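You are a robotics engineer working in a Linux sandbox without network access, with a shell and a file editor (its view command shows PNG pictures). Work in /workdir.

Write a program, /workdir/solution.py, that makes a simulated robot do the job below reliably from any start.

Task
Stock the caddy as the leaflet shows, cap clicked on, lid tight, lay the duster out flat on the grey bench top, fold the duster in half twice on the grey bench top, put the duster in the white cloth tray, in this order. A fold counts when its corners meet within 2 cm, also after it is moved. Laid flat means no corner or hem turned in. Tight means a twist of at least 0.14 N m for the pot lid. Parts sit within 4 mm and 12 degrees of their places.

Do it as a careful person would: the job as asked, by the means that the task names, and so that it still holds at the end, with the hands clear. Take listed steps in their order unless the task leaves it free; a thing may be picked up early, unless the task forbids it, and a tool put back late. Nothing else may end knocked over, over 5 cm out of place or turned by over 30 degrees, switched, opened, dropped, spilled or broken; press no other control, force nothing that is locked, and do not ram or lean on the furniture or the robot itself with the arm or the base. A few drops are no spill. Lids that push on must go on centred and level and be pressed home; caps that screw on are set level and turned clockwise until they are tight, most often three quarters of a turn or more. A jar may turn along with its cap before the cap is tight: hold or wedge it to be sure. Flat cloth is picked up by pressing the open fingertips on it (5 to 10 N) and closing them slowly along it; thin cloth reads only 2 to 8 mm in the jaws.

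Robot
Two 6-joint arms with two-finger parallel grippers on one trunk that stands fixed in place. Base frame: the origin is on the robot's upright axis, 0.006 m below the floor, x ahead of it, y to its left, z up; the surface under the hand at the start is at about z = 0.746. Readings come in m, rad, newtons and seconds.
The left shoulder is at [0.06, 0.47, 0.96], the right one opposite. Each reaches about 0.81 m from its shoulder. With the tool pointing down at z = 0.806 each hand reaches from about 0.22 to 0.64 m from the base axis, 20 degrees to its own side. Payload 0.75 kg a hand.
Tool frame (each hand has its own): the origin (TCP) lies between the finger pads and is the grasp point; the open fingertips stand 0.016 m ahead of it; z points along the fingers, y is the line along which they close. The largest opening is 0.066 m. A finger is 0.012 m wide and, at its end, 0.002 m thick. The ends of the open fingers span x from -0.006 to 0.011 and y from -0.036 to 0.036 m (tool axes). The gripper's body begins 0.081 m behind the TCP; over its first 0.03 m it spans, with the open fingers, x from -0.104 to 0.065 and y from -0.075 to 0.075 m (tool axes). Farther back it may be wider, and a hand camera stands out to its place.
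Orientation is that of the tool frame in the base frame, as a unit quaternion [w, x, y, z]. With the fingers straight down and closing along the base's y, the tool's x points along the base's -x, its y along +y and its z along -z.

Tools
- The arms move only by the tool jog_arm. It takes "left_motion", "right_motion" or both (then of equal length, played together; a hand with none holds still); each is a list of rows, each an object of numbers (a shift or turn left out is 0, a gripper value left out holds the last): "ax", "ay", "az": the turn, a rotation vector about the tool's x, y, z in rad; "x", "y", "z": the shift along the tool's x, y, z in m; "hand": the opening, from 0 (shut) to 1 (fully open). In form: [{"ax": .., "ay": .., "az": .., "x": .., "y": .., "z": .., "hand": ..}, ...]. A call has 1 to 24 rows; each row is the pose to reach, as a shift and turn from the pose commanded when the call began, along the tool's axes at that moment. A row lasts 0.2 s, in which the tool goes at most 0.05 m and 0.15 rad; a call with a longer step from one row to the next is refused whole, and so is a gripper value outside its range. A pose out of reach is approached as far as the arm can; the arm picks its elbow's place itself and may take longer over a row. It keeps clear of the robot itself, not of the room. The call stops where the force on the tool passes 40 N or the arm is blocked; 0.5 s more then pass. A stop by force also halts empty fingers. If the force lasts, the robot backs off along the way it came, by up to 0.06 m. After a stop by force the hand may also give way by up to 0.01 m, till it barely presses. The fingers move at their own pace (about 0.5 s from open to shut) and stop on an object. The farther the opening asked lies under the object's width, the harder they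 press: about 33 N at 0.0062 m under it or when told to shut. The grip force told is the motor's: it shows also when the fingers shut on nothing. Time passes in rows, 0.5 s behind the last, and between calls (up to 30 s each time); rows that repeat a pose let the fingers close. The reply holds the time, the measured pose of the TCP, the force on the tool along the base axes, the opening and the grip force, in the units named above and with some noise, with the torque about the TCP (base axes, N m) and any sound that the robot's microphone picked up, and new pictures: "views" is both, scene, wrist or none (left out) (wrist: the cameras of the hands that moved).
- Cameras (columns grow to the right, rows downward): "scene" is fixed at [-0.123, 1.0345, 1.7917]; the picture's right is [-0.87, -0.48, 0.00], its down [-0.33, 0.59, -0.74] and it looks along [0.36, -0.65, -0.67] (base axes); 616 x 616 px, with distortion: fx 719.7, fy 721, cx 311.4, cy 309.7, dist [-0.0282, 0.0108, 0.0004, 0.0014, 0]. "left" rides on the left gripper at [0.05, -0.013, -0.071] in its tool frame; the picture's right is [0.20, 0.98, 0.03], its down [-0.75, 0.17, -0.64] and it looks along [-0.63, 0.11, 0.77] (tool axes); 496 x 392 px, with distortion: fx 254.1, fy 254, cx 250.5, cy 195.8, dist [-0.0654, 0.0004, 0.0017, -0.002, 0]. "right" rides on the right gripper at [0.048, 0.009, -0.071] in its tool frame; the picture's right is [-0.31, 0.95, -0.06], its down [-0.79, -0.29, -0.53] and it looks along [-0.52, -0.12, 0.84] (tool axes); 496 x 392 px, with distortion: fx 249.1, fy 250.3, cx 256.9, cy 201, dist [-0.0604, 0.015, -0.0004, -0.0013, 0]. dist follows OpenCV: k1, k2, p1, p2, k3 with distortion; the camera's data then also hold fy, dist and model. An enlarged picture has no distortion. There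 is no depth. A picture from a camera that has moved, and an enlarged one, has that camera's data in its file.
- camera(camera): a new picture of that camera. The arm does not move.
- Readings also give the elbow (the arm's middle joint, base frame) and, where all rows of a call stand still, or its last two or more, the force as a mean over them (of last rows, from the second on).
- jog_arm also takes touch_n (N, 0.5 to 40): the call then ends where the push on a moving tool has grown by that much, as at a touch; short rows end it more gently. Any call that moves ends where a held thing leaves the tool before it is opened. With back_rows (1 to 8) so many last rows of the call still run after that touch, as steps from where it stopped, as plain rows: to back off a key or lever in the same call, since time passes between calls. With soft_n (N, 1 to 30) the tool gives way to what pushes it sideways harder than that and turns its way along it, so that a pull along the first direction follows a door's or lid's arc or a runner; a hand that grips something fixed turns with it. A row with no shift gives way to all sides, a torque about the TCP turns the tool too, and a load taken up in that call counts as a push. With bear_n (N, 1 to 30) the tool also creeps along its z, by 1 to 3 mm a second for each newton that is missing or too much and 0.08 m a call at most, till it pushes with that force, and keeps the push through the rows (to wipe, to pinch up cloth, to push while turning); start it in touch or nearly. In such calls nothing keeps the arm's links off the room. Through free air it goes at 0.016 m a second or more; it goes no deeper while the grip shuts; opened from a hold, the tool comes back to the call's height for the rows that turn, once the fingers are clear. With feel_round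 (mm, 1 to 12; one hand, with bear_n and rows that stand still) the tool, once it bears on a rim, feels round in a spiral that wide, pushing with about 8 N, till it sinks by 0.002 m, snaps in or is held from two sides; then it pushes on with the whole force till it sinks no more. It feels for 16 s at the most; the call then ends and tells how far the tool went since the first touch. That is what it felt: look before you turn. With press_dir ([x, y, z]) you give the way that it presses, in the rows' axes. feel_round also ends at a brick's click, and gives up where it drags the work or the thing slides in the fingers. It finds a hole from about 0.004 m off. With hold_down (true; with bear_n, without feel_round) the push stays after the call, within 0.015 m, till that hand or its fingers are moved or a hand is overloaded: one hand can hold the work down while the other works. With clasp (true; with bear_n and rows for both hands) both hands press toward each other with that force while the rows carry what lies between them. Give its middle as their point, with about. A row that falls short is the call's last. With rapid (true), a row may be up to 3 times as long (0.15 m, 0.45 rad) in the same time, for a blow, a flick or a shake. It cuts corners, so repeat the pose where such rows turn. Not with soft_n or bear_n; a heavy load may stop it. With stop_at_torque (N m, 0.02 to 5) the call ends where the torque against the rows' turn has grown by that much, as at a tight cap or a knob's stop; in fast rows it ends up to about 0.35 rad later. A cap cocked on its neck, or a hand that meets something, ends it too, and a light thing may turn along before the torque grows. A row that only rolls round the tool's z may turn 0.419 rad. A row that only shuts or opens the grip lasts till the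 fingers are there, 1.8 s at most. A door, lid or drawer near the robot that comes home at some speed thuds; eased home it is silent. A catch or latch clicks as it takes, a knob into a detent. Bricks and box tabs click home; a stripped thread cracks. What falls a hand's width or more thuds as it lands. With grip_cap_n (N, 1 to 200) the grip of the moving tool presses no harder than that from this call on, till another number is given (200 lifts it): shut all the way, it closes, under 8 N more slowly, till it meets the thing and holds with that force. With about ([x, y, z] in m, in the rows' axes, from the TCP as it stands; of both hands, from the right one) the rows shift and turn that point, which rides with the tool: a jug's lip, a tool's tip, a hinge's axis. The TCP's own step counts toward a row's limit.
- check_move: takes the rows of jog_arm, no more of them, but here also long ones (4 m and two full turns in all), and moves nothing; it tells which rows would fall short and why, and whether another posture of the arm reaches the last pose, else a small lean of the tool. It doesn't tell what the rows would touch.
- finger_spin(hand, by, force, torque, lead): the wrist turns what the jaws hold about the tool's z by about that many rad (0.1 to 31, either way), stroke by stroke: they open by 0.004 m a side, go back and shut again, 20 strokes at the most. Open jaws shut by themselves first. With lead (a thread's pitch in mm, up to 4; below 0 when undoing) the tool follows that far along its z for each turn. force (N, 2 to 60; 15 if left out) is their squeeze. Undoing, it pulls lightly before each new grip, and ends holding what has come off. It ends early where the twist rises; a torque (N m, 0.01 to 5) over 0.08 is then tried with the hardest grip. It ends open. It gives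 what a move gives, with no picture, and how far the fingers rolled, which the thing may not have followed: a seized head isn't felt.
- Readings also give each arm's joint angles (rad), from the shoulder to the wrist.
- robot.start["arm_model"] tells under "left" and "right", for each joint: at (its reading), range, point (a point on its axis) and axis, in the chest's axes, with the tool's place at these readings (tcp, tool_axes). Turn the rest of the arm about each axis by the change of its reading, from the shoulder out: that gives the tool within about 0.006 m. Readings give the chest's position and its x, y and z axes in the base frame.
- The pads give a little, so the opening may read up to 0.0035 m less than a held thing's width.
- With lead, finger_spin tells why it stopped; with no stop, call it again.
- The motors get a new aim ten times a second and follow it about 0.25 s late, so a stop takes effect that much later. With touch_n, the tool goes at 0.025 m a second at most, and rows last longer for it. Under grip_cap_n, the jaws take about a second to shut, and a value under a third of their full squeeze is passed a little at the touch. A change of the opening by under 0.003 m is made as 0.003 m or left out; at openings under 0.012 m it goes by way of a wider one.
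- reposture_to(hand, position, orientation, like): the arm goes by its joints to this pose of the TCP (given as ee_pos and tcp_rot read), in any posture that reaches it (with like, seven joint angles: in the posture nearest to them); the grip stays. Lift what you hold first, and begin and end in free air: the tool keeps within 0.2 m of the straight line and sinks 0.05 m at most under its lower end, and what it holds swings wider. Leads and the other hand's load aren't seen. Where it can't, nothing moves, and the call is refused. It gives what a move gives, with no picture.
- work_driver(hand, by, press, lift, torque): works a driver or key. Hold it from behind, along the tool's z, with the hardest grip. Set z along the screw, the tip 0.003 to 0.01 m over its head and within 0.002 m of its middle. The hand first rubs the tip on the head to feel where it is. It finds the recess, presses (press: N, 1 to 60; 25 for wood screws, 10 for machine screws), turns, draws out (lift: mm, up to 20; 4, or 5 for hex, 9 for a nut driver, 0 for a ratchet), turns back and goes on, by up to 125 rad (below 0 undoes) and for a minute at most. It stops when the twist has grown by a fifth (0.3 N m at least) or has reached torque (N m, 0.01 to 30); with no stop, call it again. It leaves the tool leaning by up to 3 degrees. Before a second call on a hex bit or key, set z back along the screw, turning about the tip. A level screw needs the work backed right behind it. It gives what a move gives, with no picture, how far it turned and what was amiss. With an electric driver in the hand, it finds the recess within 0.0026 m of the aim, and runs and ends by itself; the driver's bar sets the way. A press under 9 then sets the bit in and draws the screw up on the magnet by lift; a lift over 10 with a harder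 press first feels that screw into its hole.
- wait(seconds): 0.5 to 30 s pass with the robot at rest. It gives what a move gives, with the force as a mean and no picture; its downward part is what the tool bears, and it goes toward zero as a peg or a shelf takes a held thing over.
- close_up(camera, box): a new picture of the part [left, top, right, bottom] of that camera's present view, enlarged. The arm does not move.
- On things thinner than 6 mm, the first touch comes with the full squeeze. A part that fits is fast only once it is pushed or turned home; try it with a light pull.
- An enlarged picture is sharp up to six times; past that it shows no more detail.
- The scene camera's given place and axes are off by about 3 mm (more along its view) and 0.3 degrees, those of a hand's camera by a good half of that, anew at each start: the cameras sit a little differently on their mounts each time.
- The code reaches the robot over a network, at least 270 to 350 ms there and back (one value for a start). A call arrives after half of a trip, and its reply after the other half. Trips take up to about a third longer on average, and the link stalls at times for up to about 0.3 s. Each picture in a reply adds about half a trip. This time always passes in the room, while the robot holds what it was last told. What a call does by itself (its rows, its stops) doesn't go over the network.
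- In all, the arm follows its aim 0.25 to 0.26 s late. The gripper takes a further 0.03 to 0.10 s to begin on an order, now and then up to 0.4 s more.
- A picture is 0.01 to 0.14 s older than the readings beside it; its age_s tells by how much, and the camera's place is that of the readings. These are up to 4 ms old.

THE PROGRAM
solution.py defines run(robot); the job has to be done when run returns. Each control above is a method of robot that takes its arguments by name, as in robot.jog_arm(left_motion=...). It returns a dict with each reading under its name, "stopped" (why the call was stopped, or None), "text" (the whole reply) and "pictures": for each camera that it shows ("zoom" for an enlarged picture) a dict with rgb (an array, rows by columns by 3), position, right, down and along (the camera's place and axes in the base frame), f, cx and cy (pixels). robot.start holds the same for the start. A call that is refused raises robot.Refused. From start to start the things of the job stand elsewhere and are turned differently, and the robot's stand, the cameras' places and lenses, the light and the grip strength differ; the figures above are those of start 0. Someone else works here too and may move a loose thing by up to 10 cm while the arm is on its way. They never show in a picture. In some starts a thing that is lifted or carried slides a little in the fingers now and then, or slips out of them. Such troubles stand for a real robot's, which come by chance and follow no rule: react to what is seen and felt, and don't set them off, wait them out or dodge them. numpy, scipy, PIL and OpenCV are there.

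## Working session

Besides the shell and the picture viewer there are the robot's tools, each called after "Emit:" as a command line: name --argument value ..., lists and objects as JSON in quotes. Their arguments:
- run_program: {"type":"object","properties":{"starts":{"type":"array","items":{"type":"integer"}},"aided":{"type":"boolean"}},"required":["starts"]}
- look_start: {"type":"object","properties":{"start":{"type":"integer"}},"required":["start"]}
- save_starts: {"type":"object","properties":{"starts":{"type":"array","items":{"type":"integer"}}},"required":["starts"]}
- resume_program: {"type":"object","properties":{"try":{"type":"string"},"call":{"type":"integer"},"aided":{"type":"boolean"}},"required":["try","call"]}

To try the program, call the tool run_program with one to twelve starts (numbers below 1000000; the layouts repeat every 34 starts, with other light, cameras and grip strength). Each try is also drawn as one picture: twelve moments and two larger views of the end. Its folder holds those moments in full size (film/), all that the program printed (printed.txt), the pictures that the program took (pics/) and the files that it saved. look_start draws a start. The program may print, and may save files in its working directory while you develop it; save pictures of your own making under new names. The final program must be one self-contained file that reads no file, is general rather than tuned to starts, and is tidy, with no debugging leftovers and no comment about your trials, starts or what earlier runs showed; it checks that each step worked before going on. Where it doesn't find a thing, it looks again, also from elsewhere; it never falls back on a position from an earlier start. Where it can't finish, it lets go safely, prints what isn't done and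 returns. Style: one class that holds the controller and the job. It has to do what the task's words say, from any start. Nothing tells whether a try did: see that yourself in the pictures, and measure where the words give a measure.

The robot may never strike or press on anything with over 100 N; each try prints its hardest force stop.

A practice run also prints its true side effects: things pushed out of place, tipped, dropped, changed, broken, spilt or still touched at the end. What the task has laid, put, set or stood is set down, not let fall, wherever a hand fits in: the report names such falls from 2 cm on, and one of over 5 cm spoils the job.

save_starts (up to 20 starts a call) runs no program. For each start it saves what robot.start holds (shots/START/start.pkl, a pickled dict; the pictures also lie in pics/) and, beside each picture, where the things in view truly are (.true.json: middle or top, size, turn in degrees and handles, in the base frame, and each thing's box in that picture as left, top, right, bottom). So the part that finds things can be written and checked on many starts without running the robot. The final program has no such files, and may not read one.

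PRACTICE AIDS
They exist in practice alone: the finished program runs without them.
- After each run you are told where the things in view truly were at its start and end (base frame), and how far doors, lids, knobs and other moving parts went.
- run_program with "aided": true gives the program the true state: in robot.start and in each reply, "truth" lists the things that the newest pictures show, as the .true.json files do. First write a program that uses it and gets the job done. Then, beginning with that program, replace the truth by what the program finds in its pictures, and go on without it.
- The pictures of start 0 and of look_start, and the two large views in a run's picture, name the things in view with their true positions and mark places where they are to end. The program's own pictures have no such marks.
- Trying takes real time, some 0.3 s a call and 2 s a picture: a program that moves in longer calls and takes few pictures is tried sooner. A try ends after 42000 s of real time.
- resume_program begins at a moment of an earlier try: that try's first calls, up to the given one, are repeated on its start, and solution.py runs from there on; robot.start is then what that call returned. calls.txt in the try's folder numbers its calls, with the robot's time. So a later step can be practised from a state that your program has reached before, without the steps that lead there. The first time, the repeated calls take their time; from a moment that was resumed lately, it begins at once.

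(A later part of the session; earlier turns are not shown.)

Emit:
run_program --starts '[114,115,116,117,118,119,120,121,122,123,124,125]' --aided true

```text
start 114: the program ran to its end; ended at 1625 s after 849 calls; force stops 2, the hardest at 40 N; side effects: none; picture: runs/128_start114/film.png
truly, at the start (base frame, m): care caddy middle [0.499, 0.303, 0.748], turned 55.0 degrees; spray can middle [0.323, 0.358, 0.784], turned 67.0 degrees; grease pot middle [0.311, 0.212, 0.759], turned -149.0 degrees; oil bottle middle [0.294, 0.286, 0.783], turned 75.0 degrees; wire brush middle [0.341, -0.337, 0.752], turned -56.0 degrees; brass rod middle [0.371, -0.328, 0.751], turned 121.0 degrees; polishing stone middle [0.278, -0.336, 0.748], turned 32.0 degrees; can cap middle [0.337, 0.155, 0.747], turned -18.0 degrees; pot lid middle [0.283, -0.064, 0.739], turned 3.0 degrees; duster middle [0.477, -0.029, 0.752], its own corners [[0.377, 0.009, 0.739], [0.415, -0.102, 0.734], [0.537, 0.01, 0.734], [0.463, 0.074, 0.734]], 27% lying open; grey bench top top [0.583, -0.016, 0.733], turned -89.0 degrees; white cloth tray top [0.547, -0.368, 0.737], turned -109.0 degrees; tool rest middle [0.35, -0.306, 0.739], turned -58.0 degrees
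truly, at the end (base frame, m): care caddy middle [0.496, 0.302, 0.748], turned 54.0 degrees; spray can middle [0.443, 0.261, 0.791], turned 53.0 degrees; grease pot middle [0.514, 0.36, 0.766], turned 132.0 degrees; oil bottle middle [0.478, 0.308, 0.79], turned 158.0 degrees; wire brush middle [0.483, 0.233, 0.796], turned 9.0 degrees; brass rod middle [0.518, 0.279, 0.795], turned 5.0 degrees; polishing stone middle [0.553, 0.331, 0.79], turned -126.0 degrees; can cap middle [0.443, 0.261, 0.834], turned -3.0 degrees; pot lid middle [0.514, 0.36, 0.79], turned -121.0 degrees; duster middle [0.544, -0.375, 0.741], its own corners [[0.519, -0.273, 0.745], [0.513, -0.273, 0.74], [0.511, -0.272, 0.738], [0.514, -0.277, 0.751]], 26% lying open; grey bench top top [0.583, -0.016, 0.733], turned -89.0 degrees; white cloth tray top [0.547, -0.368, 0.737], turned -109.0 degrees; tool rest middle [0.36, -0.304, 0.739], turned -57.0 degrees; cloth tray middle [0.547, -0.368, 0.746], turned -109.0 degrees

start 115: the program ran to its end; ended at 1737 s after 903 calls; force stops 0; side effects: none; picture: runs/128_start115/film.png
truly, at the start (base frame, m): care caddy middle [0.551, 0.35, 0.745], turned 61.0 degrees; spray can middle [0.476, 0.218, 0.781], turned -122.0 degrees; grease pot middle [0.386, 0.15, 0.756], turned -18.0 degrees; oil bottle middle [0.383, 0.405, 0.78], turned 91.0 degrees; wire brush middle [0.359, -0.245, 0.75], turned -82.0 degrees; brass rod middle [0.317, -0.271, 0.748], turned -68.0 degrees; polishing stone middle [0.272, -0.269, 0.748], turned -66.0 degrees; can cap middle [0.342, 0.239, 0.744], turned -101.0 degrees; pot lid middle [0.398, 0.273, 0.736], turned -120.0 degrees; duster middle [0.513, -0.03, 0.75], its own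 corners [[0.444, 0.041, 0.731], [0.422, -0.066, 0.731], [0.574, -0.034, 0.731], [0.577, 0.074, 0.731]], 26% lying open; white cloth tray top [0.537, -0.273, 0.734], turned -77.0 degrees; tool rest middle [0.329, -0.279, 0.736], turned -82.0 degrees; cloth tray middle [0.537, -0.273, 0.743], turned -77.0 degrees
truly, at the end (base frame, m): care caddy middle [0.55, 0.351, 0.745], turned 61.0 degrees; spray can middle [0.503, 0.304, 0.788], turned -108.0 degrees; grease pot middle [0.562, 0.411, 0.763], turned -84.0 degrees; oil bottle middle [0.532, 0.355, 0.787], turned 152.0 degrees; wire brush middle [0.546, 0.281, 0.793], turned 61.0 degrees; brass rod middle [0.574, 0.331, 0.792], turned -50.0 degrees; polishing stone middle [0.63, 0.354, 0.756], turned 151.0 degrees; can cap middle [0.503, 0.304, 0.831], turned -101.0 degrees; pot lid middle [0.562, 0.411, 0.787], turned 70.0 degrees; duster middle [0.513, -0.03, 0.75], its own corners [[0.444, 0.041, 0.731], [0.422, -0.066, 0.731], [0.574, -0.034, 0.731], [0.577, 0.074, 0.731]], 26% lying open; white cloth tray top [0.537, -0.273, 0.734], turned -77.0 degrees; leaflet middle [0.821, 0.321, 0.863], turned -98.0 degrees; tool rest middle [0.329, -0.279, 0.736], turned -82.0 degrees
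Stopped: the stone was not found. Not done: put the stone in its place; make room for the duster; lay out and fold the duster; put the duster in the tray; put the caddy back.

start 116: the program ran to its end; ended at 1217 s after 632 calls; force stops 0; side effects: none; picture: runs/128_start116/film.png
truly, at the start (base frame, m): care caddy middle [0.581, 0.273, 0.761], turned -97.0 degrees; spray can middle [0.356, 0.102, 0.796], turned -79.0 degrees; grease pot middle [0.338, -0.071, 0.772], turned 130.0 degrees; oil bottle middle [0.474, 0.053, 0.796], turned -22.0 degrees; wire brush middle [0.389, -0.425, 0.765], turned -35.0 degrees; brass rod middle [0.346, -0.43, 0.764], turned 9.0 degrees; polishing stone middle [0.288, -0.43, 0.752], turned 7.0 degrees; can cap middle [0.611, 0.073, 0.759], turned 124.0 degrees; pot lid middle [0.312, 0.173, 0.752], turned -107.0 degrees; duster middle [0.503, -0.111, 0.765], its own corners [[0.41, -0.066, 0.747], [0.437, -0.172, 0.76], [0.566, -0.103, 0.747], [0.547, 0.01, 0.754]], 24% lying open; grey bench top top [0.6, -0.11, 0.746], turned -89.0 degrees; white cloth tray top [0.623, -0.374, 0.75], turned -116.0 degrees; tool rest middle [0.37, -0.411, 0.752], turned -35.0 degrees; cloth tray middle [0.623, -0.374, 0.758], turned -116.0 degrees
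truly, at the end (base frame, m): care caddy middle [0.611, 0.33, 0.761], turned -102.0 degrees; spray can middle [0.643, 0.39, 0.803], turned -50.0 degrees; grease pot middle [0.616, 0.27, 0.779], turned 99.0 degrees; oil bottle middle [0.63, 0.332, 0.803], turned 68.0 degrees; wire brush middle [0.593, 0.4, 0.809], turned 79.0 degrees; brass rod middle [0.582, 0.34, 0.808], turned 6.0 degrees; polishing stone middle [0.568, 0.279, 0.803], turned 167.0 degrees; can cap middle [0.643, 0.39, 0.847], turned 160.0 degrees; pot lid middle [0.616, 0.27, 0.803], turned 17.0 degrees; duster middle [0.406, -0.039, 0.748], its own corners [[0.54, -0.211, 0.757], [0.503, 0.101, 0.747], [0.267, 0.135, 0.747], [0.269, -0.212, 0.747]], 97% lying open; grey bench top top [0.6, -0.11, 0.746], turned -89.0 degrees; white cloth tray top [0.623, -0.374, 0.75], turned -116.0 degrees; cloth tray middle [0.623, -0.374, 0.758], turned -116.0 degrees; tool rest middle [0.37, -0.411, 0.752], turned -36.0 degrees
Stopped: 'time'. Not done: lay out and fold the duster; put the duster in the tray; put the caddy back.

start 117: the program ran to its end; ended at 1208 s after 669 calls; force stops 0; side effects: none; picture: runs/128_start117/film.png
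truly, at the start (base frame, m): care caddy middle [0.642, 0.257, 0.756], turned -103.0 degrees; spray can middle [0.347, -0.102, 0.792], turned -150.0 degrees; grease pot middle [0.572, 0.125, 0.767], turned -113.0 degrees; oil bottle middle [0.55, 0.414, 0.791], turned 157.0 degrees; wire brush middle [0.317, -0.426, 0.76], turned 135.0 degrees; brass rod middle [0.422, -0.409, 0.759], turned 136.0 degrees; polishing stone middle [0.372, -0.419, 0.759], turned 161.0 degrees; can cap middle [0.41, 0.219, 0.755], turned 9.0 degrees; pot lid middle [0.45, 0.11, 0.747], turned -49.0 degrees; duster middle [0.561, -0.129, 0.758], its own corners [[0.488, -0.042, 0.742], [0.457, -0.16, 0.742], [0.616, -0.148, 0.742], [0.622, -0.029, 0.742]], 30% lying open; grey bench top top [0.622, -0.092, 0.741], turned -91.0 degrees; white cloth tray top [0.633, -0.419, 0.745], turned -135.0 degrees; tool rest middle [0.382, -0.415, 0.747], turned -61.0 degrees; cloth tray middle [0.633, -0.419, 0.754], turned -135.0 degrees
truly, at the end (base frame, m): care caddy middle [0.642, 0.254, 0.756], turned -105.0 degrees; spray can middle [0.678, 0.312, 0.799], turned -115.0 degrees; grease pot middle [0.643, 0.193, 0.774], turned 176.0 degrees; oil bottle middle [0.66, 0.254, 0.798], turned -147.0 degrees; wire brush middle [0.629, 0.325, 0.804], turned 120.0 degrees; brass rod middle [0.615, 0.267, 0.803], turned 63.0 degrees; polishing stone middle [0.593, 0.195, 0.797], turned 75.0 degrees; can cap middle [0.678, 0.312, 0.842], turned 48.0 degrees; pot lid middle [0.643, 0.193, 0.798], turned -135.0 degrees; duster middle [0.641, -0.423, 0.75], its own corners [[0.639, -0.318, 0.75], [0.644, -0.318, 0.748], [0.641, -0.314, 0.746], [0.632, -0.321, 0.753]], 27% lying open; grey bench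 top top [0.622, -0.092, 0.741], turned -91.0 degrees; white cloth tray top [0.633, -0.419, 0.745], turned -135.0 degrees; cloth tray middle [0.633, -0.419, 0.754], turned -135.0 degrees; tool rest middle [0.382, -0.415, 0.747], turned -61.0 degrees

start 118: the program ran to its end; ended at 1509 s after 795 calls; force stops 0; side effects: none; picture: runs/128_start118/film.png
truly, at the start (base frame, m): care caddy middle [0.611, 0.265, 0.751], turned -85.0 degrees; spray can middle [0.369, 0.165, 0.786], turned -49.0 degrees; grease pot middle [0.324, 0.369, 0.762], turned -95.0 degrees; oil bottle middle [0.648, 0.015, 0.786], turned -157.0 degrees; wire brush middle [0.375, -0.389, 0.755], turned 75.0 degrees; brass rod middle [0.33, -0.384, 0.754], turned 86.0 degrees; polishing stone middle [0.286, -0.372, 0.742], turned 17.0 degrees; can cap middle [0.451, 0.19, 0.749], turned 90.0 degrees; pot lid middle [0.369, -0.041, 0.742], turned 7.0 degrees; duster middle [0.521, -0.077, 0.754], its own corners [[0.454, -0.002, 0.737], [0.435, -0.113, 0.748], [0.572, -0.096, 0.737], [0.566, 0.034, 0.737]], 30% lying open; grey bench top top [0.604, -0.064, 0.736], turned -93.0 degrees; white cloth tray top [0.648, -0.294, 0.74], turned -120.0 degrees; tool rest middle [0.386, -0.355, 0.742], turned -94.0 degrees; cloth tray middle [0.648, -0.294, 0.748], turned -120.0 degrees
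truly, at the end (base frame, m): care caddy middle [0.647, 0.26, 0.751], turned -98.0 degrees; spray can middle [0.675, 0.321, 0.793], turned -38.0 degrees; grease pot middle [0.655, 0.199, 0.769], turned 6.0 degrees; oil bottle middle [0.665, 0.262, 0.793], turned 52.0 degrees; wire brush middle [0.625, 0.328, 0.799], turned 71.0 degrees; brass rod middle [0.618, 0.269, 0.798], turned 108.0 degrees; polishing stone middle [0.607, 0.207, 0.793], turned 83.0 degrees; can cap middle [0.675, 0.321, 0.837], turned 106.0 degrees; pot lid middle [0.655, 0.199, 0.793], turned 158.0 degrees; duster middle [0.64, -0.297, 0.744], its own corners [[0.609, -0.19, 0.744], [0.603, -0.199, 0.743], [0.601, -0.2, 0.742], [0.601, -0.205, 0.758]], 26% lying open; grey bench top top [0.604, -0.064, 0.736], turned -93.0 degrees; white cloth tray top [0.648, -0.294, 0.74], turned -120.0 degrees; tool rest middle [0.386, -0.354, 0.742], turned -95.0 degrees; cloth tray middle [0.648, -0.294, 0.748], turned -120.0 degrees

start 119: the program ran to its end; ended at 1172 s after 629 calls; force stops 3, the hardest at 40 N; side effects: none; picture: runs/128_start119/film.png
truly, at the start (base frame, m): care caddy middle [0.447, 0.422, 0.755], turned -176.0 degrees; spray can middle [0.344, 0.3, 0.791], turned -62.0 degrees; grease pot middle [0.417, 0.064, 0.766], turned -90.0 degrees; oil bottle middle [0.582, 0.212, 0.79], turned -16.0 degrees; wire brush middle [0.379, -0.407, 0.753], turned -100.0 degrees; brass rod middle [0.337, -0.397, 0.756], turned -137.0 degrees; polishing stone middle [0.29, -0.384, 0.752], turned -136.0 degrees; can cap middle [0.518, 0.177, 0.754], turned -3.0 degrees; pot lid middle [0.34, -0.014, 0.747], turned 128.0 degrees; duster middle [0.508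, -0.099, 0.759], its own corners [[0.42, -0.053, 0.741], [0.438, -0.171, 0.741], [0.585, -0.078, 0.741], [0.544, 0.025, 0.741]], 28% lying open; grey bench top top [0.559, -0.054, 0.74], turned -87.0 degrees; white cloth tray top [0.609, -0.384, 0.744], turned -95.0 degrees; tool rest middle [0.337, -0.455, 0.746], turned -137.0 degrees; cloth tray middle [0.609, -0.384, 0.753], turned -95.0 degrees
truly, at the end (base frame, m): care caddy middle [0.447, 0.422, 0.755], turned -176.0 degrees; spray can middle [0.512, 0.408, 0.798], turned -41.0 degrees; grease pot middle [0.389, 0.399, 0.773], turned 142.0 degrees; oil bottle middle [0.454, 0.405, 0.797], turned 4.0 degrees; wire brush middle [0.509, 0.455, 0.803], turned -175.0 degrees; brass rod middle [0.451, 0.454, 0.802], turned 22.0 degrees; polishing stone middle [0.388, 0.449, 0.797], turned 94.0 degrees; can cap middle [0.512, 0.408, 0.841], turned 20.0 degrees; pot lid middle [0.389, 0.399, 0.797], turned -78.0 degrees; duster middle [0.348, 0.018, 0.747], its own corners [[0.278, -0.18, 0.741], [0.298, 0.158, 0.75], [0.272, 0.191, 0.743], [0.33, -0.108, 0.744]], 48% lying open; grey bench top top [0.559, -0.054, 0.74], turned -87.0 degrees; white cloth tray top [0.609, -0.384, 0.744], turned -95.0 degrees; cloth tray middle [0.609, -0.384, 0.753], turned -95.0 degrees; tool rest middle [0.34, -0.456, 0.746], turned -137.0 degrees
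Stopped: 'time'. Not done: lay out and fold the duster; put the duster in the tray; put the caddy back.

start 120: the program ran to its end; ended at 1414 s after 767 calls; force stops 0; side effects: none; picture: runs/128_start120/film.png
truly, at the start (base frame, m): care caddy middle [0.677, 0.264, 0.75], turned -112.0 degrees; spray can middle [0.394, 0.281, 0.786], turned -112.0 degrees; grease pot middle [0.512, 0.337, 0.761], turned -109.0 degrees; oil bottle middle [0.427, 0.118, 0.785], turned -106.0 degrees; wire brush middle [0.401, -0.224, 0.755], turned -82.0 degrees; brass rod middle [0.358, -0.212, 0.75], turned -82.0 degrees; polishing stone middle [0.315, -0.198, 0.741], turned -170.0 degrees; can cap middle [0.623, 0.112, 0.748], turned -90.0 degrees; pot lid middle [0.408, 0.374, 0.741], turned -120.0 degrees; duster middle [0.557, -0.104, 0.753], its own corners [[0.514, -0.011, 0.738], [0.455, -0.128, 0.736], [0.632, -0.146, 0.736], [0.649, -0.021, 0.745]], 29% lying open; grey bench top top [0.625, -0.054, 0.735], turned -97.0 degrees; white cloth tray top [0.636, -0.376, 0.739], turned -92.0 degrees; tool rest middle [0.399, -0.255, 0.741], turned -82.0 degrees
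truly, at the end (base frame, m): care caddy middle [0.683, 0.258, 0.75], turned -126.0 degrees; spray can middle [0.735, 0.299, 0.792], turned 141.0 degrees; grease pot middle [0.664, 0.2, 0.768], turned -58.0 degrees; oil bottle middle [0.699, 0.251, 0.792], turned -163.0 degrees; wire brush middle [0.695, 0.328, 0.798], turned 77.0 degrees; brass rod middle [0.661, 0.279, 0.797], turned 77.0 degrees; polishing stone middle [0.623, 0.23, 0.792], turned 55.0 degrees; can cap middle [0.735, 0.299, 0.836], turned -95.0 degrees; pot lid middle [0.664, 0.2, 0.792], turned 167.0 degrees; duster middle [0.626, -0.376, 0.744], its own corners [[0.567, -0.286, 0.74], [0.566, -0.297, 0.755], [0.57, -0.288, 0.747], [0.575, -0.281, 0.742]], 26% lying open; grey bench top top [0.625, -0.054, 0.735], turned -97.0 degrees; white cloth tray top [0.636, -0.376, 0.739], turned -92.0 degrees; cloth tray middle [0.636, -0.376, 0.747], turned -92.0 degrees; tool rest middle [0.399, -0.255, 0.741], turned -82.0 degrees

start 121: the program ran to its end; ended at 2935 s after 1620 calls; force stops 0; side effects: none; picture: runs/128_start121/film.png
truly, at the start (base frame, m): care caddy middle [0.589, 0.094, 0.748], turned -71.0 degrees; spray can middle [0.309, 0.016, 0.784], turned -45.0 degrees; grease pot middle [0.347, 0.114, 0.759], turned -128.0 degrees; oil bottle middle [0.587, 0.293, 0.784], turned 111.0 degrees; wire brush middle [0.413, -0.585, 0.752], turned 33.0 degrees; brass rod middle [0.37, -0.572, 0.751], turned 29.0 degrees; polishing stone middle [0.328, -0.553, 0.739], turned 72.0 degrees; can cap middle [0.455, 0.025, 0.747], turned 164.0 degrees; pot lid middle [0.359, -0.205, 0.74], turned 118.0 degrees; duster middle [0.56, -0.191, 0.75], its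 own corners [[0.476, -0.132, 0.734], [0.478, -0.251, 0.747], [0.642, -0.196, 0.734], [0.591, -0.071, 0.734]], 29% lying open; white cloth tray top [0.607, -0.569, 0.737], turned -88.0 degrees; tool rest middle [0.406, -0.574, 0.739], turned -147.0 degrees
truly, at the end (base frame, m): care caddy middle [0.588, 0.095, 0.748], turned -71.0 degrees; spray can middle [0.585, 0.161, 0.791], turned -10.0 degrees; grease pot middle [0.397, 0.1, 0.759], turned 41.0 degrees; oil bottle middle [0.605, 0.105, 0.791], turned 137.0 degrees; wire brush middle [0.413, -0.585, 0.752], turned 33.0 degrees; brass rod middle [0.37, -0.572, 0.751], turned 29.0 degrees; polishing stone middle [0.328, -0.553, 0.739], turned 72.0 degrees; can cap middle [0.455, 0.025, 0.747], turned 164.0 degrees; pot lid middle [0.359, -0.205, 0.74], turned 118.0 degrees; duster middle [0.56, -0.191, 0.75], its own corners [[0.476, -0.132, 0.734], [0.478, -0.251, 0.747], [0.642, -0.196, 0.734], [0.591, -0.071, 0.734]], 29% lying open; grey bench top top [0.604, -0.215, 0.734], turned -87.0 degrees; white cloth tray top [0.607, -0.569, 0.737], turned -88.0 degrees
Stopped: the pot is not in its place. Not done: put the pot in its place; put the cap in its place; put the lid in its place; tighten the lid; put the brush in its place; put the rod in its place; put the stone in its place; make room for the duster; lay out and fold the duster; put the duster in the tray; put the caddy back.

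start 122: the program ran to its end; ended at 1236 s after 675 calls; force stops 0; side effects: none; picture: runs/128_start122/film.png
truly, at the start (base frame, m): care caddy middle [0.508, 0.262, 0.746], turned -123.0 degrees; spray can middle [0.629, 0.23, 0.781], turned -117.0 degrees; grease pot middle [0.327, 0.198, 0.757], turned -87.0 degrees; oil bottle middle [0.321, 0.143, 0.781], turned 127.0 degrees; wire brush middle [0.334, -0.314, 0.75], turned 174.0 degrees; brass rod middle [0.299, -0.276, 0.749], turned -101.0 degrees; polishing stone middle [0.239, -0.285, 0.749], turned -114.0 degrees; can cap middle [0.458, 0.459, 0.744], turned 17.0 degrees; pot lid middle [0.321, 0.057, 0.737], turned 5.0 degrees; duster middle [0.487, 0.05, 0.75], its own corners [[0.432, 0.123, 0.732], [0.39, 0.024, 0.734], [0.551, 0.036, 0.732], [0.546, 0.152, 0.732]], 25% lying open; grey bench top top [0.546, -0.006, 0.731], turned -94.0 degrees; white cloth tray top [0.491, -0.284, 0.735], turned -98.0 degrees; tool rest middle [0.284, -0.287, 0.737], turned -94.0 degrees; cloth tray middle [0.491, -0.284, 0.743], turned -98.0 degrees
truly, at the end (base frame, m): care caddy middle [0.488, 0.272, 0.746], turned -137.0 degrees; spray can middle [0.547, 0.303, 0.788], turned -149.0 degrees; grease pot middle [0.457, 0.219, 0.764], turned -170.0 degrees; oil bottle middle [0.505, 0.261, 0.788], turned -127.0 degrees; wire brush middle [0.515, 0.338, 0.793], turned -23.0 degrees; brass rod middle [0.471, 0.298, 0.793], turned -67.0 degrees; polishing stone middle [0.423, 0.255, 0.788], turned 42.0 degrees; can cap middle [0.547, 0.303, 0.832], turned -34.0 degrees; pot lid middle [0.457, 0.219, 0.787], turned 102.0 degrees; duster middle [0.479, -0.298, 0.739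], its own corners [[0.422, -0.212, 0.74], [0.424, -0.209, 0.737], [0.423, -0.208, 0.736], [0.427, -0.207, 0.741]], 25% lying open; grey bench top top [0.546, -0.006, 0.731], turned -94.0 degrees; white cloth tray top [0.491, -0.284, 0.735], turned -98.0 degrees; tool rest middle [0.317, -0.289, 0.737], turned -97.0 degrees; cloth tray middle [0.491, -0.284, 0.743], turned -98.0 degrees

start 123: the program ran to its end; ended at 1489 s after 771 calls; force stops 0; side effects: none; picture: runs/128_start123/film.png
truly, at the start (base frame, m): care caddy middle [0.56, 0.385, 0.752], turned -98.0 degrees; spray can middle [0.382, 0.346, 0.788], turned 91.0 degrees; grease pot middle [0.314, 0.355, 0.763], turned -69.0 degrees; oil bottle middle [0.236, 0.391, 0.787], turned 23.0 degrees; wire brush middle [0.392, -0.29, 0.756], turned 83.0 degrees; brass rod middle [0.349, -0.305, 0.755], turned 93.0 degrees; polishing stone middle [0.313, -0.332, 0.743], turned 56.0 degrees; can cap middle [0.609, 0.088, 0.751], turned 149.0 degrees; pot lid middle [0.353, 0.182, 0.743], turned -23.0 degrees; duster middle [0.488, -0.105, 0.755], its own corners [[0.413, -0.051, 0.738], [0.409, -0.159, 0.738], [0.565, -0.084, 0.739], [0.543, 0.011, 0.743]], 27% lying open; grey bench top top [0.576, -0.066, 0.737], turned -85.0 degrees; white cloth tray top [0.587, -0.381, 0.741], turned -64.0 degrees; tool rest middle [0.381, -0.273, 0.743], turned -64.0 degrees
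truly, at the end (base frame, m): care caddy middle [0.553, 0.385, 0.752], turned -103.0 degrees; spray can middle [0.586, 0.442, 0.795], turned 100.0 degrees; grease pot middle [0.557, 0.323, 0.77], turned 66.0 degrees; oil bottle middle [0.573, 0.387, 0.794], turned -35.0 degrees; wire brush middle [0.538, 0.454, 0.8], turned 134.0 degrees; brass rod middle [0.525, 0.396, 0.799], turned 78.0 degrees; polishing stone middle [0.51, 0.335, 0.794], turned -12.0 degrees; can cap middle [0.586, 0.442, 0.838], turned 178.0 degrees; pot lid middle [0.557, 0.323, 0.794], turned 54.0 degrees; duster middle [0.586, -0.393, 0.746], its own corners [[0.49, -0.34, 0.745], [0.495, -0.346, 0.743], [0.495, -0.347, 0.742], [0.501, -0.345, 0.751]], 26% lying open; grey bench top top [0.576, -0.066, 0.737], turned -85.0 degrees; white cloth tray top [0.587, -0.381, 0.741], turned -64.0 degrees

start 124: the program ran to its end; ended at 864 s after 402 calls; force stops 0; side effects: none; picture: runs/128_start124/film.png
truly, at the start (base frame, m): care caddy middle [0.505, 0.306, 0.75], turned 93.0 degrees; spray can middle [0.618, 0.246, 0.786], turned 106.0 degrees; grease pot middle [0.342, -0.081, 0.761], turned 151.0 degrees; oil bottle middle [0.51, 0.104, 0.785], turned -16.0 degrees; wire brush middle [0.384, -0.322, 0.751], turned -144.0 degrees; brass rod middle [0.34, -0.308, 0.753], turned -173.0 degrees; polishing stone middle [0.299, -0.288, 0.749], turned -144.0 degrees; can cap middle [0.379, 0.06, 0.748], turned -57.0 degrees; pot lid middle [0.298, 0.304, 0.741], turned -84.0 degrees; duster middle [0.526, -0.083, 0.754], its own corners [[0.414, -0.05, 0.743], [0.45, -0.151, 0.737], [0.617, -0.073, 0.736], [0.55, 0.045, 0.737]], 28% lying open; grey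 bench top top [0.573, -0.041, 0.735], turned -88.0 degrees; white cloth tray top [0.651, -0.277, 0.739], turned -120.0 degrees; tool rest middle [0.333, -0.334, 0.741], turned -144.0 degrees
truly, at the end (base frame, m): care caddy middle [0.496, 0.305, 0.75], turned 92.0 degrees; spray can middle [0.481, 0.241, 0.792], turned 93.0 degrees; grease pot middle [0.478, 0.362, 0.768], turned 3.0 degrees; oil bottle middle [0.479, 0.3, 0.792], turned -41.0 degrees; wire brush middle [0.53, 0.242, 0.798], turned 93.0 degrees; brass rod middle [0.34, -0.308, 0.753], turned -174.0 degrees; polishing stone middle [0.299, -0.288, 0.749], turned -144.0 degrees; can cap middle [0.481, 0.241, 0.836], turned -39.0 degrees; pot lid middle [0.478, 0.362, 0.792], turned -2.0 degrees; duster middle [0.526, -0.083, 0.754], its own corners [[0.414, -0.05, 0.743], [0.45, -0.151, 0.737], [0.617, -0.073, 0.736], [0.55, 0.045, 0.737]], 28% lying open; grey bench top top [0.573, -0.041, 0.735], turned -88.0 degrees; white cloth tray top [0.651, -0.277, 0.739], turned -120.0 degrees; tool rest middle [0.333, -0.334, 0.741], turned -144.0 degrees
Stopped: the brush was not found. Not done: put the brush in its place; put the rod in its place; put the stone in its place; make room for the duster; lay out and fold the duster; put the duster in the tray; put the caddy back.

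start 125: the program ran to its end; ended at 1280 s after 670 calls; force stops 0; side effects: none; picture: runs/128_start125/film.png
truly, at the start (base frame, m): care caddy middle [0.552, 0.241, 0.747], turned -105.0 degrees; spray can middle [0.53, 0.072, 0.782], turned 171.0 degrees; grease pot middle [0.322, 0.303, 0.758], turned -160.0 degrees; oil bottle middle [0.297, 0.017, 0.782], turned -89.0 degrees; wire brush middle [0.43, -0.414, 0.745], turned 42.0 degrees; brass rod middle [0.384, -0.414, 0.748], turned 42.0 degrees; polishing stone middle [0.332, -0.41, 0.738], turned 6.0 degrees; can cap middle [0.396, 0.013, 0.745], turned -72.0 degrees; pot lid middle [0.513, 0.389, 0.738], turned -11.0 degrees; duster middle [0.537, -0.112, 0.749], its own corners [[0.459, -0.037, 0.732], [0.445, -0.153, 0.735], [0.617, -0.122, 0.732], [0.621, -0.012, 0.738]], 27% lying open; grey bench top top [0.601, -0.057, 0.732], turned -84.0 degrees; white cloth tray top [0.704, -0.385, 0.736], turned -73.0 degrees; tool rest middle [0.373, -0.343, 0.738], turned -138.0 degrees; cloth tray middle [0.704, -0.385, 0.744], turned -73.0 degrees
truly, at the end (base frame, m): care caddy middle [0.537, 0.243, 0.747], turned -109.0 degrees; spray can middle [0.574, 0.298, 0.789], turned 170.0 degrees; grease pot middle [0.535, 0.182, 0.765], turned 102.0 degrees; oil bottle middle [0.555, 0.241, 0.789], turned -124.0 degrees; wire brush middle [0.527, 0.314, 0.794], turned 116.0 degrees; brass rod middle [0.509, 0.258, 0.794], turned 61.0 degrees; polishing stone middle [0.487, 0.197, 0.789], turned -108.0 degrees; can cap middle [0.574, 0.298, 0.833], turned -59.0 degrees; pot lid middle [0.535, 0.182, 0.788], turned 49.0 degrees; duster middle [0.712, -0.394, 0.741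], its own corners [[0.636, -0.321, 0.741], [0.641, -0.317, 0.738], [0.633, -0.316, 0.736], [0.638, -0.329, 0.745]], 25% lying open; grey bench top top [0.601, -0.057, 0.732], turned -84.0 degrees; white cloth tray top [0.704, -0.385, 0.736], turned -73.0 degrees; leaflet middle [0.796, 0.181, 0.864], turned -88.0 degrees
```

```bash
cd /workdir; export PYTHONPATH=$PYTHONPATH:.; python tmp/seq.py 'runs/128_*' | cut -c1-400; python tmp/gap.py 'runs/128_*' | cut -c1-260; bash tmp/n.sh '128_*' 'FAILED' 150 | awk '{k=$1; c[k]++; if (c[k]<6) print}'
```

```text
== 128_start114
[131 218.7] FAILED ('oil',) the oil was not found
[206 352.4] FAILED ('pot',) the pot was not found
[476 876.4] FAILED ('stone',) the stone is not where it was
[726 1379.1] FAILED fold_duster stopped in row 24 (left hand): the force on the tool passed its limit at 40 N (the readings are from after the stop) (
[732 1390.7] FAILED fold_duster stopped in row 3 (right hand): the force on the tool passed its limit at 40 N (the readings are from after the stop); 
== 128_start115
[368 693.0] FAILED ('stone',) a way leads out of reach
[391 733.6] FAILED ('stone',) the stone didn't stay in its place
[449 839.2] FAILED ('stone',) the stone is not in its place
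[501 942.0] FAILED ('stone',) the stone is not in its place
[553 1044.4] FAILED ('stone',) the stone is not in its place
[605 1148.2] FAILED ('stone',) the stone is not in its place
[657 1250.6] FAILED ('stone',) the stone is not in its place
[709 1353.0] FAILED ('stone',) the stone is not in its place
[761 1455.9] FAILED ('stone',) the stone is not in its place
[813 1558.1] FAILED ('stone',) the stone is not in its place
[821 1570.3] FAILED ('stone',) the stone is out of reach
[872 1674.4] FAILED ('stone',) the stone is not in its place
[892 1711.3] FAILED ('stone',) the stone was not found
[899 1725.5] FAILED ('stone',) the stone was not found
== 128_start116
== 128_start117
[642 1166.9] FAILED put_away the duster is out of reach
== 128_start118
[146 271.4] FAILED ('cap',) the cap is not where it was
[536 997.1] FAILED fold_duster stopped in row 24 (left hand): the force on the tool passed its limit at 40 N (the readings are from after the stop) (h
[542 1007.3] FAILED fold_duster stopped in row 3 (right hand): the arm was blocked (hand on the other arm); the commanded pose is now the measured one
[558 1038.4] FAILED fold_duster stopped in row 24 (left hand): the force on the tool passed its limit at 40 N (the readings are from after the stop) (
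[564 1048.6] FAILED fold_duster stopped in row 3 (right hand): the arm was blocked (hand on the other arm); the commanded pose is now the measured one
[580 1080.0] FAILED fold_duster stopped in row 24 (left hand): the force on the tool passed its limit at 40 N (the readings are from after the stop) (
[586 1090.4] FAILED fold_duster stopped in row 3 (right hand): the arm was blocked (hand on the other arm); the commanded pose is now the measured one
[210 381.5] FAILED ('pot',) the pot is not in its place
[318 575.9] FAILED ('pot',) the pot is not in its place
[426 771.2] FAILED ('pot',) the pot is not in its place
[534 967.5] FAILED ('pot',) the pot is not in its place
[642 1163.6] FAILED ('pot',) the pot is not in its place
[750 1360.7] FAILED ('pot',) the pot is not in its place
[858 1557.0] FAILED ('pot',) the pot is not in its place
[966 1752.5] FAILED ('pot',) the pot is not in its place
[1075 1946.0] FAILED ('pot',) the pot is not in its place
[1183 2143.9] FAILED ('pot',) the pot is not in its place
[1291 2339.2] FAILED ('pot',) the pot is not in its place
[1399 2533.0] FAILED ('pot',) the pot is not in its place
[1507 2727.0] FAILED ('pot',) the pot is not in its place
[1615 2923.0] FAILED ('pot',) the pot is not in its place
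[306 606.5] FAILED ('brush',) stopped in row 20 (left hand): the held thing left the tool; the commanded pose is now the measured one
[314 619.4] FAILED ('brush',) the brush was not found
[321 637.9] FAILED ('brush',) the brush was not found
[328 656.5] FAILED ('brush',) the brush was not found
[335 675.3] FAILED ('brush',) the brush was not found
[342 695.2] FAILED ('brush',) the brush was not found
[349 714.5] FAILED ('brush',) the brush was not found
[356 733.0] FAILED ('brush',) the brush was not found
[363 752.9] FAILED ('brush',) the brush was not found
[370 771.7] FAILED ('brush',) the brush was not found
[377 789.7] FAILED ('brush',) the brush was not found
[384 809.1] FAILED ('brush',) the brush was not found
[391 828.4] FAILED ('brush',) the brush was not found
[398 847.0] FAILED ('brush',) the brush was not found
[626 1209.6] FAILED put_away the duster is out of reach
```

```bash
cd /workdir && cat src/60_stock.py | sed -n 1,300p
```

```text
    # ------------------------------------------------------------ planning holds

    def ease(self, hand, tool, width, skip, load=None, rises=(0.02, 0.045, 0.075), least=0.0005):
        """How good a pose is that is reached from above: the more, the better; None if it won't do."""
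        q = self.posture(hand, tool)
        if joint_room(q) < -0.07 or carry(tool, hand_points(width))[:, 2].min() < self.level - 0.003:
            return None
        way = [q] + [self.posture(hand, shifted(tool, rise * UP)) for rise in rises]
        room = min(map(joint_room, way))
        gap = min(self.clearance(hand, p, width, (*skip, "bench", "duster"), load) for p in way)
        if gap < least or room < -0.07 or np.abs(way[-1] - q).max() > 0.8:
            return None
        return (min(gap, 0.015) * 50 + min(room, 0.2) + 15 * min(room, 0.0) - 0.08 * (abs(q[3]) + abs(q[5]))
                - 2 * max(0.0, 0.95 - q[2]))

    def best_hold(self, hand, load, skip=()):
        """The best way to take a thing with a given grip: (ease, tool pose, opening) or None."""
        name, grip = load
        frame, count = self.place[name], BARS[name][0] * 2 if name in BARS else 32
        outward = bearing(frame[:3, :3].T @ (frame[:3, 3] - SHOULDER[hand])) * (name not in BARS)
        tools = [frame @ pose(about_z(outward + roll), 0) @ inverse(grip) for roll in np.arange(count) * 2 * np.pi / count]
        tools = [tool for tool in tools if abs(tool[2, 1]) < 0.3 and tool[2, 2] < 0]
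        if name in BARS:
            tools = [tool for tool in tools
                     if self.clearance(hand, self.posture(hand, tool), 2 * RADIUS[name], ("duster", *BARS)) > 0.002]
        to_duster = self.place.get("duster", frame)[:3, 3] - frame[:3, 3]
        shunned = 0.7 * unit(to_duster) * (length(to_duster) < 0.14)
        for play in (0.016, 0.01, 0.007):
            width = 2 * RADIUS[name] + play
            options = [(ease - abs(tool[2, 1]) - abs(tool[:3, 1] @ shunned) + 40 * play, tool, width) for tool in tools
                       for ease in [self.ease(hand, tool, width, (name, *skip))] if ease is not None]
            if options:
                return max(options, key=lambda option: option[0])
        return None

    def best_placing(self, hand, load, goal, skip=()):
        """The best tool pose that gives a held thing a pose, turned about the upright at will."""
        name, grip = load
        options = []
        for yaw in np.arange(32) * np.pi / 16:
            tool = hinge(about_z(yaw), carry(goal, HEIGHT[name] / 2 * UP)) @ goal @ inverse(grip)
            ease = self.ease(hand, tool, 2 * RADIUS[name] + 0.008, skip, load)
            if ease is not None:
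                options.append((ease + 0.2 * (name == "stone" and abs(np.sin(2 * yaw)) < 0.1), tool))
        return max(options, key=lambda option: option[0], default=None)

    def best_carry(self, hand, name, goal, skip, grips):
        """Of some (cost, grip), the one that best suits a thing's place and its goal: (ease, grip) or None."""
        random, options = np.random.default_rng(self.mishaps), []
        for cost, grip in grips:
            hold = self.best_hold(hand, (name, grip))
            placing = hold and (goal is None and (0.0,) or self.best_placing(hand, (name, grip), goal, skip))
            if placing:
                options.append((hold[0] + placing[0] - cost + 0.07 * self.mishaps * random.normal(), grip))
        return max(options, key=lambda option: option[0], default=None)

    def seat(self, name, height=None):
        """A part's pose in the caddy, or at another height over it."""
        hole, home = SEATS[name][:2]
        return self.place["caddy"] @ pose(np.eye(3), [*HOLES[hole][:2], home if height is None else height])

    def waysides(self, name, near, mover):
        """Poses on the bench with room for a thing, in reach of the hands that need it, the best first."""
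        spots = self.work_area(0.02)
        room = np.min([distance_to(other, frame, spots + 0.008 * UP)
                       for other, frame in self.place.items() if other != name], 0) - 0.035 * (name in BARS)
        reach = np.array([length(flat(spots - SHOULDER[hand])) for hand in (HANDS if name in BARS else (mover, self.stocker))])
        cost = 0.5 * length(flat(spots - near)) - 4 * np.minimum(room, 0.08) + np.abs(reach - 0.5).sum(0)
        good = (room > 0.04) & (reach.min(0) > 0.3) & (reach.max(0) < 0.68) & (self.bench_margin(spots) > 0.05)
        spots = spots[good][np.argsort(cost[good])][:60:6]
        if name not in BARS:
            return [pose(np.eye(3), spot) for spot in spots]
        return [pose(about_y(way * tilt), spot + [-way * HEIGHT[name] / 2, 0, RADIUS[name] + 0.002])
                for tilt in (np.pi / 2, 1.25, 0.95) for spot in spots for way in (-1, 1)]

    # ------------------------------------------------------------ picking and placing

    def load_pose(self, hand):
        return self.tool(hand) @ self.held[hand][1]

    def holds(self, hand, name):
        return -0.007 < self.width(hand) - 2 * RADIUS[name] < 0.005 and self.now[hand + "_grasp_force"] > 8

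    def sight(self, hand, name):
        """Correct a thing's place by a close look from the hand; gives how far it was off."""
        guess, middle = self.place[name], HEIGHT[name] / 2 * UP
        if name in BARS:
            view = self.look(hand, self.extent(name, margin=0.03))
            score, frame = polish([view], outline_of(name), guess, [0.015, 0.04, 0.05, 0.003, 0.001, 0.003], middle)
            self.track_rest([view])
            self.note('sight', name, score, self.miss(name, frame)); self.draw(view, [outline_of(name), outline_of('rest')], [frame, self.place['rest']], name)  #D
        else:
            score, frame = self.confirm(name, hand, guess, 0.012)
        if score < (0.4 if name == "stone" else 0.25):
            self.lost[name] = self.place.pop(name)[:3, 3]
            raise RuntimeError(f"the {name} is not where it was")
        self.place[name] = frame
        return length(carry(frame, middle) - carry(guess, middle))

    def close_on(self, hand, name, frame):
        """Shut the jaws on a thing that has this pose, which they centre between them."""
        self.play({hand: [self.aim[hand]] * 3}, {hand: np.array([2 * RADIUS[name] + 0.002, 2 * RADIUS[name] - 0.003, 0.0])})
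        self.note('closed', hand, name, self.width(hand))  #D
        if not self.holds(hand, name):
            raise RuntimeError(f"the jaws missed the {name}")
        grip = inverse(self.tool(hand)) @ frame
        pinched = carry(grip, carry(inverse(grip), PADS) * UP)
        self.held[hand] = (name, shifted(hinge(swing(grip[:3, 2], grip[:3, 2] * [1, 0, 1]), pinched) @ grip,
                                         -pinched * EY))

    def sees(self, hand, tool, name):
        """Whether a hand at this pose has a thing's foot in its camera's picture."""
        pixel = self.wide_pixels(hand, self.place[name][None, :3, 3], tool @ self.mount[hand])[0]
        return name in BARS or (pixel > 25).all() and (pixel + 25 < self.wide[hand]["rgb"].shape[1::-1]).all()

    def pick(self, hand, name, grip):
        tool = self.best_hold(hand, (name, grip))[1]
        rise = self.extent(name)[:, 2].max() - carry(tool, TIPS)[2] + 0.025
        lookouts = [shifted(tool, (rise + more) * UP - back * flat(tool[:3, 2]))
                    for more in (0.01, 0.05, 0.1) for back in (0.0, 0.04, 0.08, 0.12, 0.18)]
        lookout = next((lookout for lookout in lookouts if self.sees(hand, lookout, name)
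                        and self.clearance(hand, self.posture(hand, lookout), skip=("duster",)) > 0.003), None)
        if lookout is not None:
            self.travel(hand, self.posture(hand, lookout), OPENING)
        if lookout is not None or self.hover(hand, self.extent(name).mean(0), 0.22):
            self.sight(hand, name)
        for grip in [shifted(grip, back * UP) for back in (0.0, 0.001, 0.002)]:
            hold = self.best_hold(hand, (name, grip))
            if hold:
                break
        else:
            raise RuntimeError(f"the {name} can't be taken this way")
        _, tool, width = hold
        if lookout is None or np.abs(self.posture(hand, tool) - self.q[hand]).max() > 0.8:
            self.travel(hand, self.posture(hand, shifted(tool, rise * UP)))
        self.slide(hand, shifted(tool, (rise - 0.012) * UP), width=width)
        if name not in BARS and self.sees(hand, self.tool(hand), name) and self.sight(hand, name) > 0.004:
            raise RuntimeError(f"the {name} has moved")
        self.approach(hand, tool, (0.007,))
        self.slide(hand, tool, touching=True)
        short = (tool - self.tool(hand))[:3, 3] @ flat(tool[:3, 2])
        if short > 0.001:
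            self.slide(hand, shifted(tool, short * flat(tool[:3, 2])), touching=True)
        self.note('pick', name, (self.tool(hand) - tool)[:3, 3] * 1000, 'lean', np.arccos(-tool[2, 2]), 'play', width - 2 * RADIUS[name], 'room', joint_room(self.q[hand]))  #D
        self.lost[name] = self.extent(name).mean(0)
        del self.place[name]
        if self.tool(hand)[2, 3] > tool[2, 3] + 0.005:
            raise RuntimeError(f"the fingers don't get round the {name}")
        self.close_on(hand, name, tool @ grip)
        self.slide(hand, shifted(tool, 0.045 * UP), 0.012)

    def put_aside(self, hand):
        """Set the load down on the bench where it can be taken better, and draw the hand back."""
        name = self.held[hand][0]
        placings = (self.best_placing(hand, self.held[hand], goal)
                    for goal in self.waysides(name, self.load_pose(hand)[:3, 3], hand))
        _, tool = next(filter(None, placings), (0, None))
        if tool is None:
            raise RuntimeError(f"there is no room to set the {name} down")
        self.travel(hand, self.posture(hand, shifted(tool, 0.045 * UP)))
        self.approach(hand, tool, (0.008,))
        self.slide(hand, shifted(tool, -0.003 * UP), 0.005, touching=True)
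        self.place[name] = self.load_pose(hand)
        if name not in BARS:
            self.place[name] = pose(np.eye(3), flat(self.place[name][:3, 3]) + self.level * UP)
        self.let_go(hand)
        if name in BARS:
            self.lost[name] = self.extent(name, self.place.pop(name)).mean(0)

    def let_go(self, hand):
        name = self.held[hand][0]
        rise = self.extent(name, self.load_pose(hand))[:, 2].max() - carry(self.tool(hand), TIPS)[2] + 0.035
        self.set_jaws(hand, 2 * RADIUS[name] + 0.009)
        self.held[hand] = None
        self.slide(hand, shifted(self.tool(hand), rise * UP))

    def meeting(self, giver, grip):
        """Tool poses of giver and taker at which a bar passes into the taker's grip."""
        taker, (name, given) = OTHER[giver], self.held[giver]
        random, options = np.random.default_rng(0), []
        for _ in range(700):
            spot = np.array([random.uniform(0.34, 0.44), random.uniform(-0.1, 0.1), self.level + random.uniform(0.07, 0.22)])
            rotation = (about_z(SENSE[giver] * np.pi / 2 + random.uniform(-0.7, 0.7)) @ about_y(random.uniform(0.6, 1.1))
                        @ about_z(random.uniform(-0.6, 0.6)))
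            frame = pose(rotation, spot - 0.06 * rotation[:, 2])
            sides = BARS[name][0]
            tools = {giver: min((frame @ pose(about_z(flip), 0) @ inverse(given) for flip in (0, np.pi)), key=lambda tool: tool[2, 2]),
                     taker: frame @ pose(about_z(random.integers(sides) * 2 * np.pi / sides), 0) @ inverse(grip)}
            postures = {hand: self.posture(hand, tools[hand]) for hand in HANDS}
            room = min(*map(joint_room, postures.values()), joint_room(self.posture(taker, shifted(tools[taker], 0.06 * frame[:3, 2]))))
            if room > 0.1:
                first, second = (carry(tool, hand_points(0.03)[hand_points(0.03)[:, 2] < -0.03]) for tool in tools.values())
                gap = min(length(first[:, None] - second).min(), *(self.clearance(hand, postures[hand]) for hand in HANDS))
                options.append((min(room, 0.4) + 30 * min(gap, 0.04) + 60 * min(gap, 0.025) - 2 * spot[2]
                                - 0.05 * sum(abs(q[3]) + abs(q[5]) for q in postures.values()), tools))
        if not options:
            raise RuntimeError("the hands can't meet")
        return max(options, key=lambda option: option[0])[1]

    def hand_over(self, giver):
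        """Pass a bar that one hand holds across to the other, which takes it by its upper end."""
        taker, name = OTHER[giver], self.held[giver][0]
        grips = [grip_of(GRIP_AT[name], lean) for lean in LEANS]
        placings = [self.best_placing(taker, (name, grip), self.seat(name), ("caddy",)) for grip in grips]
        grip = grips[np.argmax([placing[0] - 0.1 * rank if placing else -9 for rank, placing in enumerate(placings)])]
        tools = self.meeting(giver, grip)
        relation = inverse(tools[giver] @ self.held[giver][1]) @ tools[taker]
        self.travel(giver, self.posture(giver, tools[giver]))
        frame = self.load_pose(giver)
        start = shifted(frame @ relation, 0.06 * frame[:3, 2])
        self.follow({taker: self.route(taker, self.posture(taker, shifted(start, 0.04 * flat(frame[:3, 2]))))
                     + self.straight_path(taker, shifted(start, 0.04 * flat(frame[:3, 2])), start)}, {taker: 0.04})
        views = [self.look(hand, self.extent(name, frame, 0.01)) for hand in HANDS]
        score, seen = self.fit_load(views, name, frame, carry(inverse(self.held[giver][1]), PADS) * UP)
        self.note('meet', score, (inverse(frame) @ seen)[:3, 3] * 1000, np.degrees(turn_vector((inverse(frame) @ seen)[:3, :3])), self.miss(name, seen))  #D
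        for view in views: self.draw(view, outline_of(name), seen, 'meet_' + name)  #D
        if score > 0.2:
            self.held[giver] = (name, inverse(self.tool(giver)) @ seen)
            if seen[:3, 2] @ frame[:3, 2] < np.cos(0.15):
                return self.slide(taker, shifted(start, 0.06 * flat(frame[:3, 2])))
        tool = self.load_pose(giver) @ relation
        self.approach(taker, tool, (0.045, 0.012, 0.0), -frame[:3, 2])
        self.close_on(taker, name, tool @ grip)
        self.held[giver] = None
        self.set_jaws(giver, 0.034)
        self.slide(giver, self.tool(giver) @ pose(np.eye(3), -0.05 * UP))
        spine = self.arm_spine(taker, self.q[taker])[:, :3]
        self.follow({giver: self.route(giver, self.resting_posture(giver, self.caddy_corners(), spine))})

    @staticmethod
    def fit_load(views, name, guess, pivot):
        """The pose of a held part, which may have slid or swung between the pads: (score, pose)."""
        outline, spread = outline_of(name, True), [0.015, 0.05, 0.05 * (name in BARS), 0.002, 0.0012, 0.003]
        rolls = (0.0, np.pi / 6) if name == "rod" else (0.0,)
        options = [polish(views, outline, guess @ pose(about_z(roll), 0), spread, pivot) for roll in rolls]
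        slides = np.array([guess @ shifted(hinge(about_y(pitch), pivot), [x, 0, z]) for pitch, x, z in itertools.product(
            sorted(np.arange(-14, 15) * 0.06, key=abs), np.arange(-3, 4) * 0.003, np.arange(-6, 7) * 0.003)])
        scores = np.mean([agreement(view, outline, slides, 0.002) for view in views], 0)
        score, frame = polish(views, outline, slides[scores.argmax()], spread, pivot)
        return max(options + [(score - 0.04, frame)], key=lambda entry: entry[0])

    def stretched(self, hand, spot, slack):
        """The tool pose with the fingertips on a spot, or a little short of it, that strains the arm least; or None."""
        outward = bearing(spot - SHOULDER[hand])
        options = [(min(room, 0.02) - 0.01 * lean - 10 * short, tool)
                   for short in np.arange(0, slack, 0.002) for lean in np.arange(0, 1.01, 0.02)
                   for tips in [spot + 0.002 * np.sin(lean) * UP - short * heading(outward)]
                   for tool in [pose(pointing_down(outward, lean), tips) @ pose(np.eye(3), -TIPS)]
                   for room in [joint_room(self.posture(hand, tool))] if room > -0.065]
        return max(options, key=lambda option: option[0], default=(0, None))[1]

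    def drag(self, name, way):
        """Draw a low thing that can't be taken along the bench, with the fingertips on its top."""
        top = self.extent(name).mean(0) + (RADIUS[name] if name in BARS else HEIGHT[name] / 2) * UP
        hand = self.nearer_hand(top)
        tool, end = (self.stretched(hand, spot, 0.7 * RADIUS[name]) for spot in (top, top + way))
        if name not in (*BARS, "lid") or top[2] > self.level + 0.05 or tool is None or end is None:
            self.lost[name] = self.place.pop(name)[:3, 3] * UP + flat(top)
            raise RuntimeError(f"the {name} is out of reach")
        self.travel(hand, self.posture(hand, shifted(tool, 0.04 * UP)), 0.0)
        self.approach(hand, tool, (0.015, 0.003))
        self.lost[name] = self.place.pop(name)[:3, 3] * UP + flat(top) + way
        for parts in (np.zeros(3), np.linspace(0, 1, 12)):
            path = [self.posture(hand, between(tool, end, part)) for part in parts]
            self.play({hand: self.lead(hand, path) + self.strain(hand, path[0], 3.5)})
            self.note('dragged', name, (self.tool(hand) - tool)[:3, 3] * 1000, self.force(hand), self.q[hand]); self.snap('drag', top)  #D
        self.slide(hand, shifted(end, 0.05 * UP))

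    def fetch_bar(self, name):
        """Take a bar by its side, if possible with the hand that passes it on."""
        grips = [(20 * lower + 0.5 * abs(abs(lean) - 1.57) + 90 * ahead, grip_of(LOW_GRIP_AT[name] - lower, lean, ahead))
                 for lower in (0.0, 0.01, 0.02) for lean in (1.57, 1.35, 1.85, 2.15, -1.57, -1.85)
                 for ahead in (-0.004, -0.001, 0.0025)]
        frames = [self.place[name], self.place[name] @ pose(about_y(np.pi), HEIGHT[name] * UP)][:1 if name == "brush" else 2]
        for hand in (OTHER[self.stocker], self.stocker):
            options = []
            for frame in frames:
                self.place[name] = frame
                options += [(*option, frame) for option in [self.best_carry(hand, name, None, (), grips)] if option]
            if options:
                _, grip, self.place[name] = max(options, key=lambda option: option[0])
                self.note('grip', name, carry(inverse(grip), PADS) * 1000, grip[:3, 2])  #D
                return self.pick(hand, name, grip)
        middle, across = self.extent(name).mean(0), unit(np.cross(self.place[name][:3, 2], UP))
        self.drag(name, 0.03 * max((across, -across), key=lambda way: min(
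            self.bench_margin(middle + 0.02 * way) - 0.03,
            *(distance_to(other, frame, middle + 0.02 * way) for other, frame in self.place.items() if other != name))))

    def fetch(self, name):
        """Take a round part into the stocking hand, or else so that it can be put within its reach."""
        grips = [(0.12 * rank, grip_of(GRIP_AT[name], lean)) for rank, lean in enumerate(LEANS)]
        option = self.best_carry(self.stocker, name, self.seat(name), ("caddy", SEATS[name][0]), grips[:-1])
        if option:
            return self.pick(self.stocker, name, option[1])
        grips += [(1.2 + 100 * ahead, grip_of(min(GRIP_AT[name] + 0.007, HEIGHT[name] - 0.5 * ahead), lean, ahead))
                  for ahead in (0.003, 0.006, 0.008, 0.01, 0.012) for lean in (0.85, 0.92, 0.98, 1.01)]
        for hand in (self.stocker, OTHER[self.stocker]):
            possible = [entry for entry in grips if self.best_hold(hand, (name, entry[1]))]
            for goal in self.waysides(name, self.place[name][:3, 3], hand):
```

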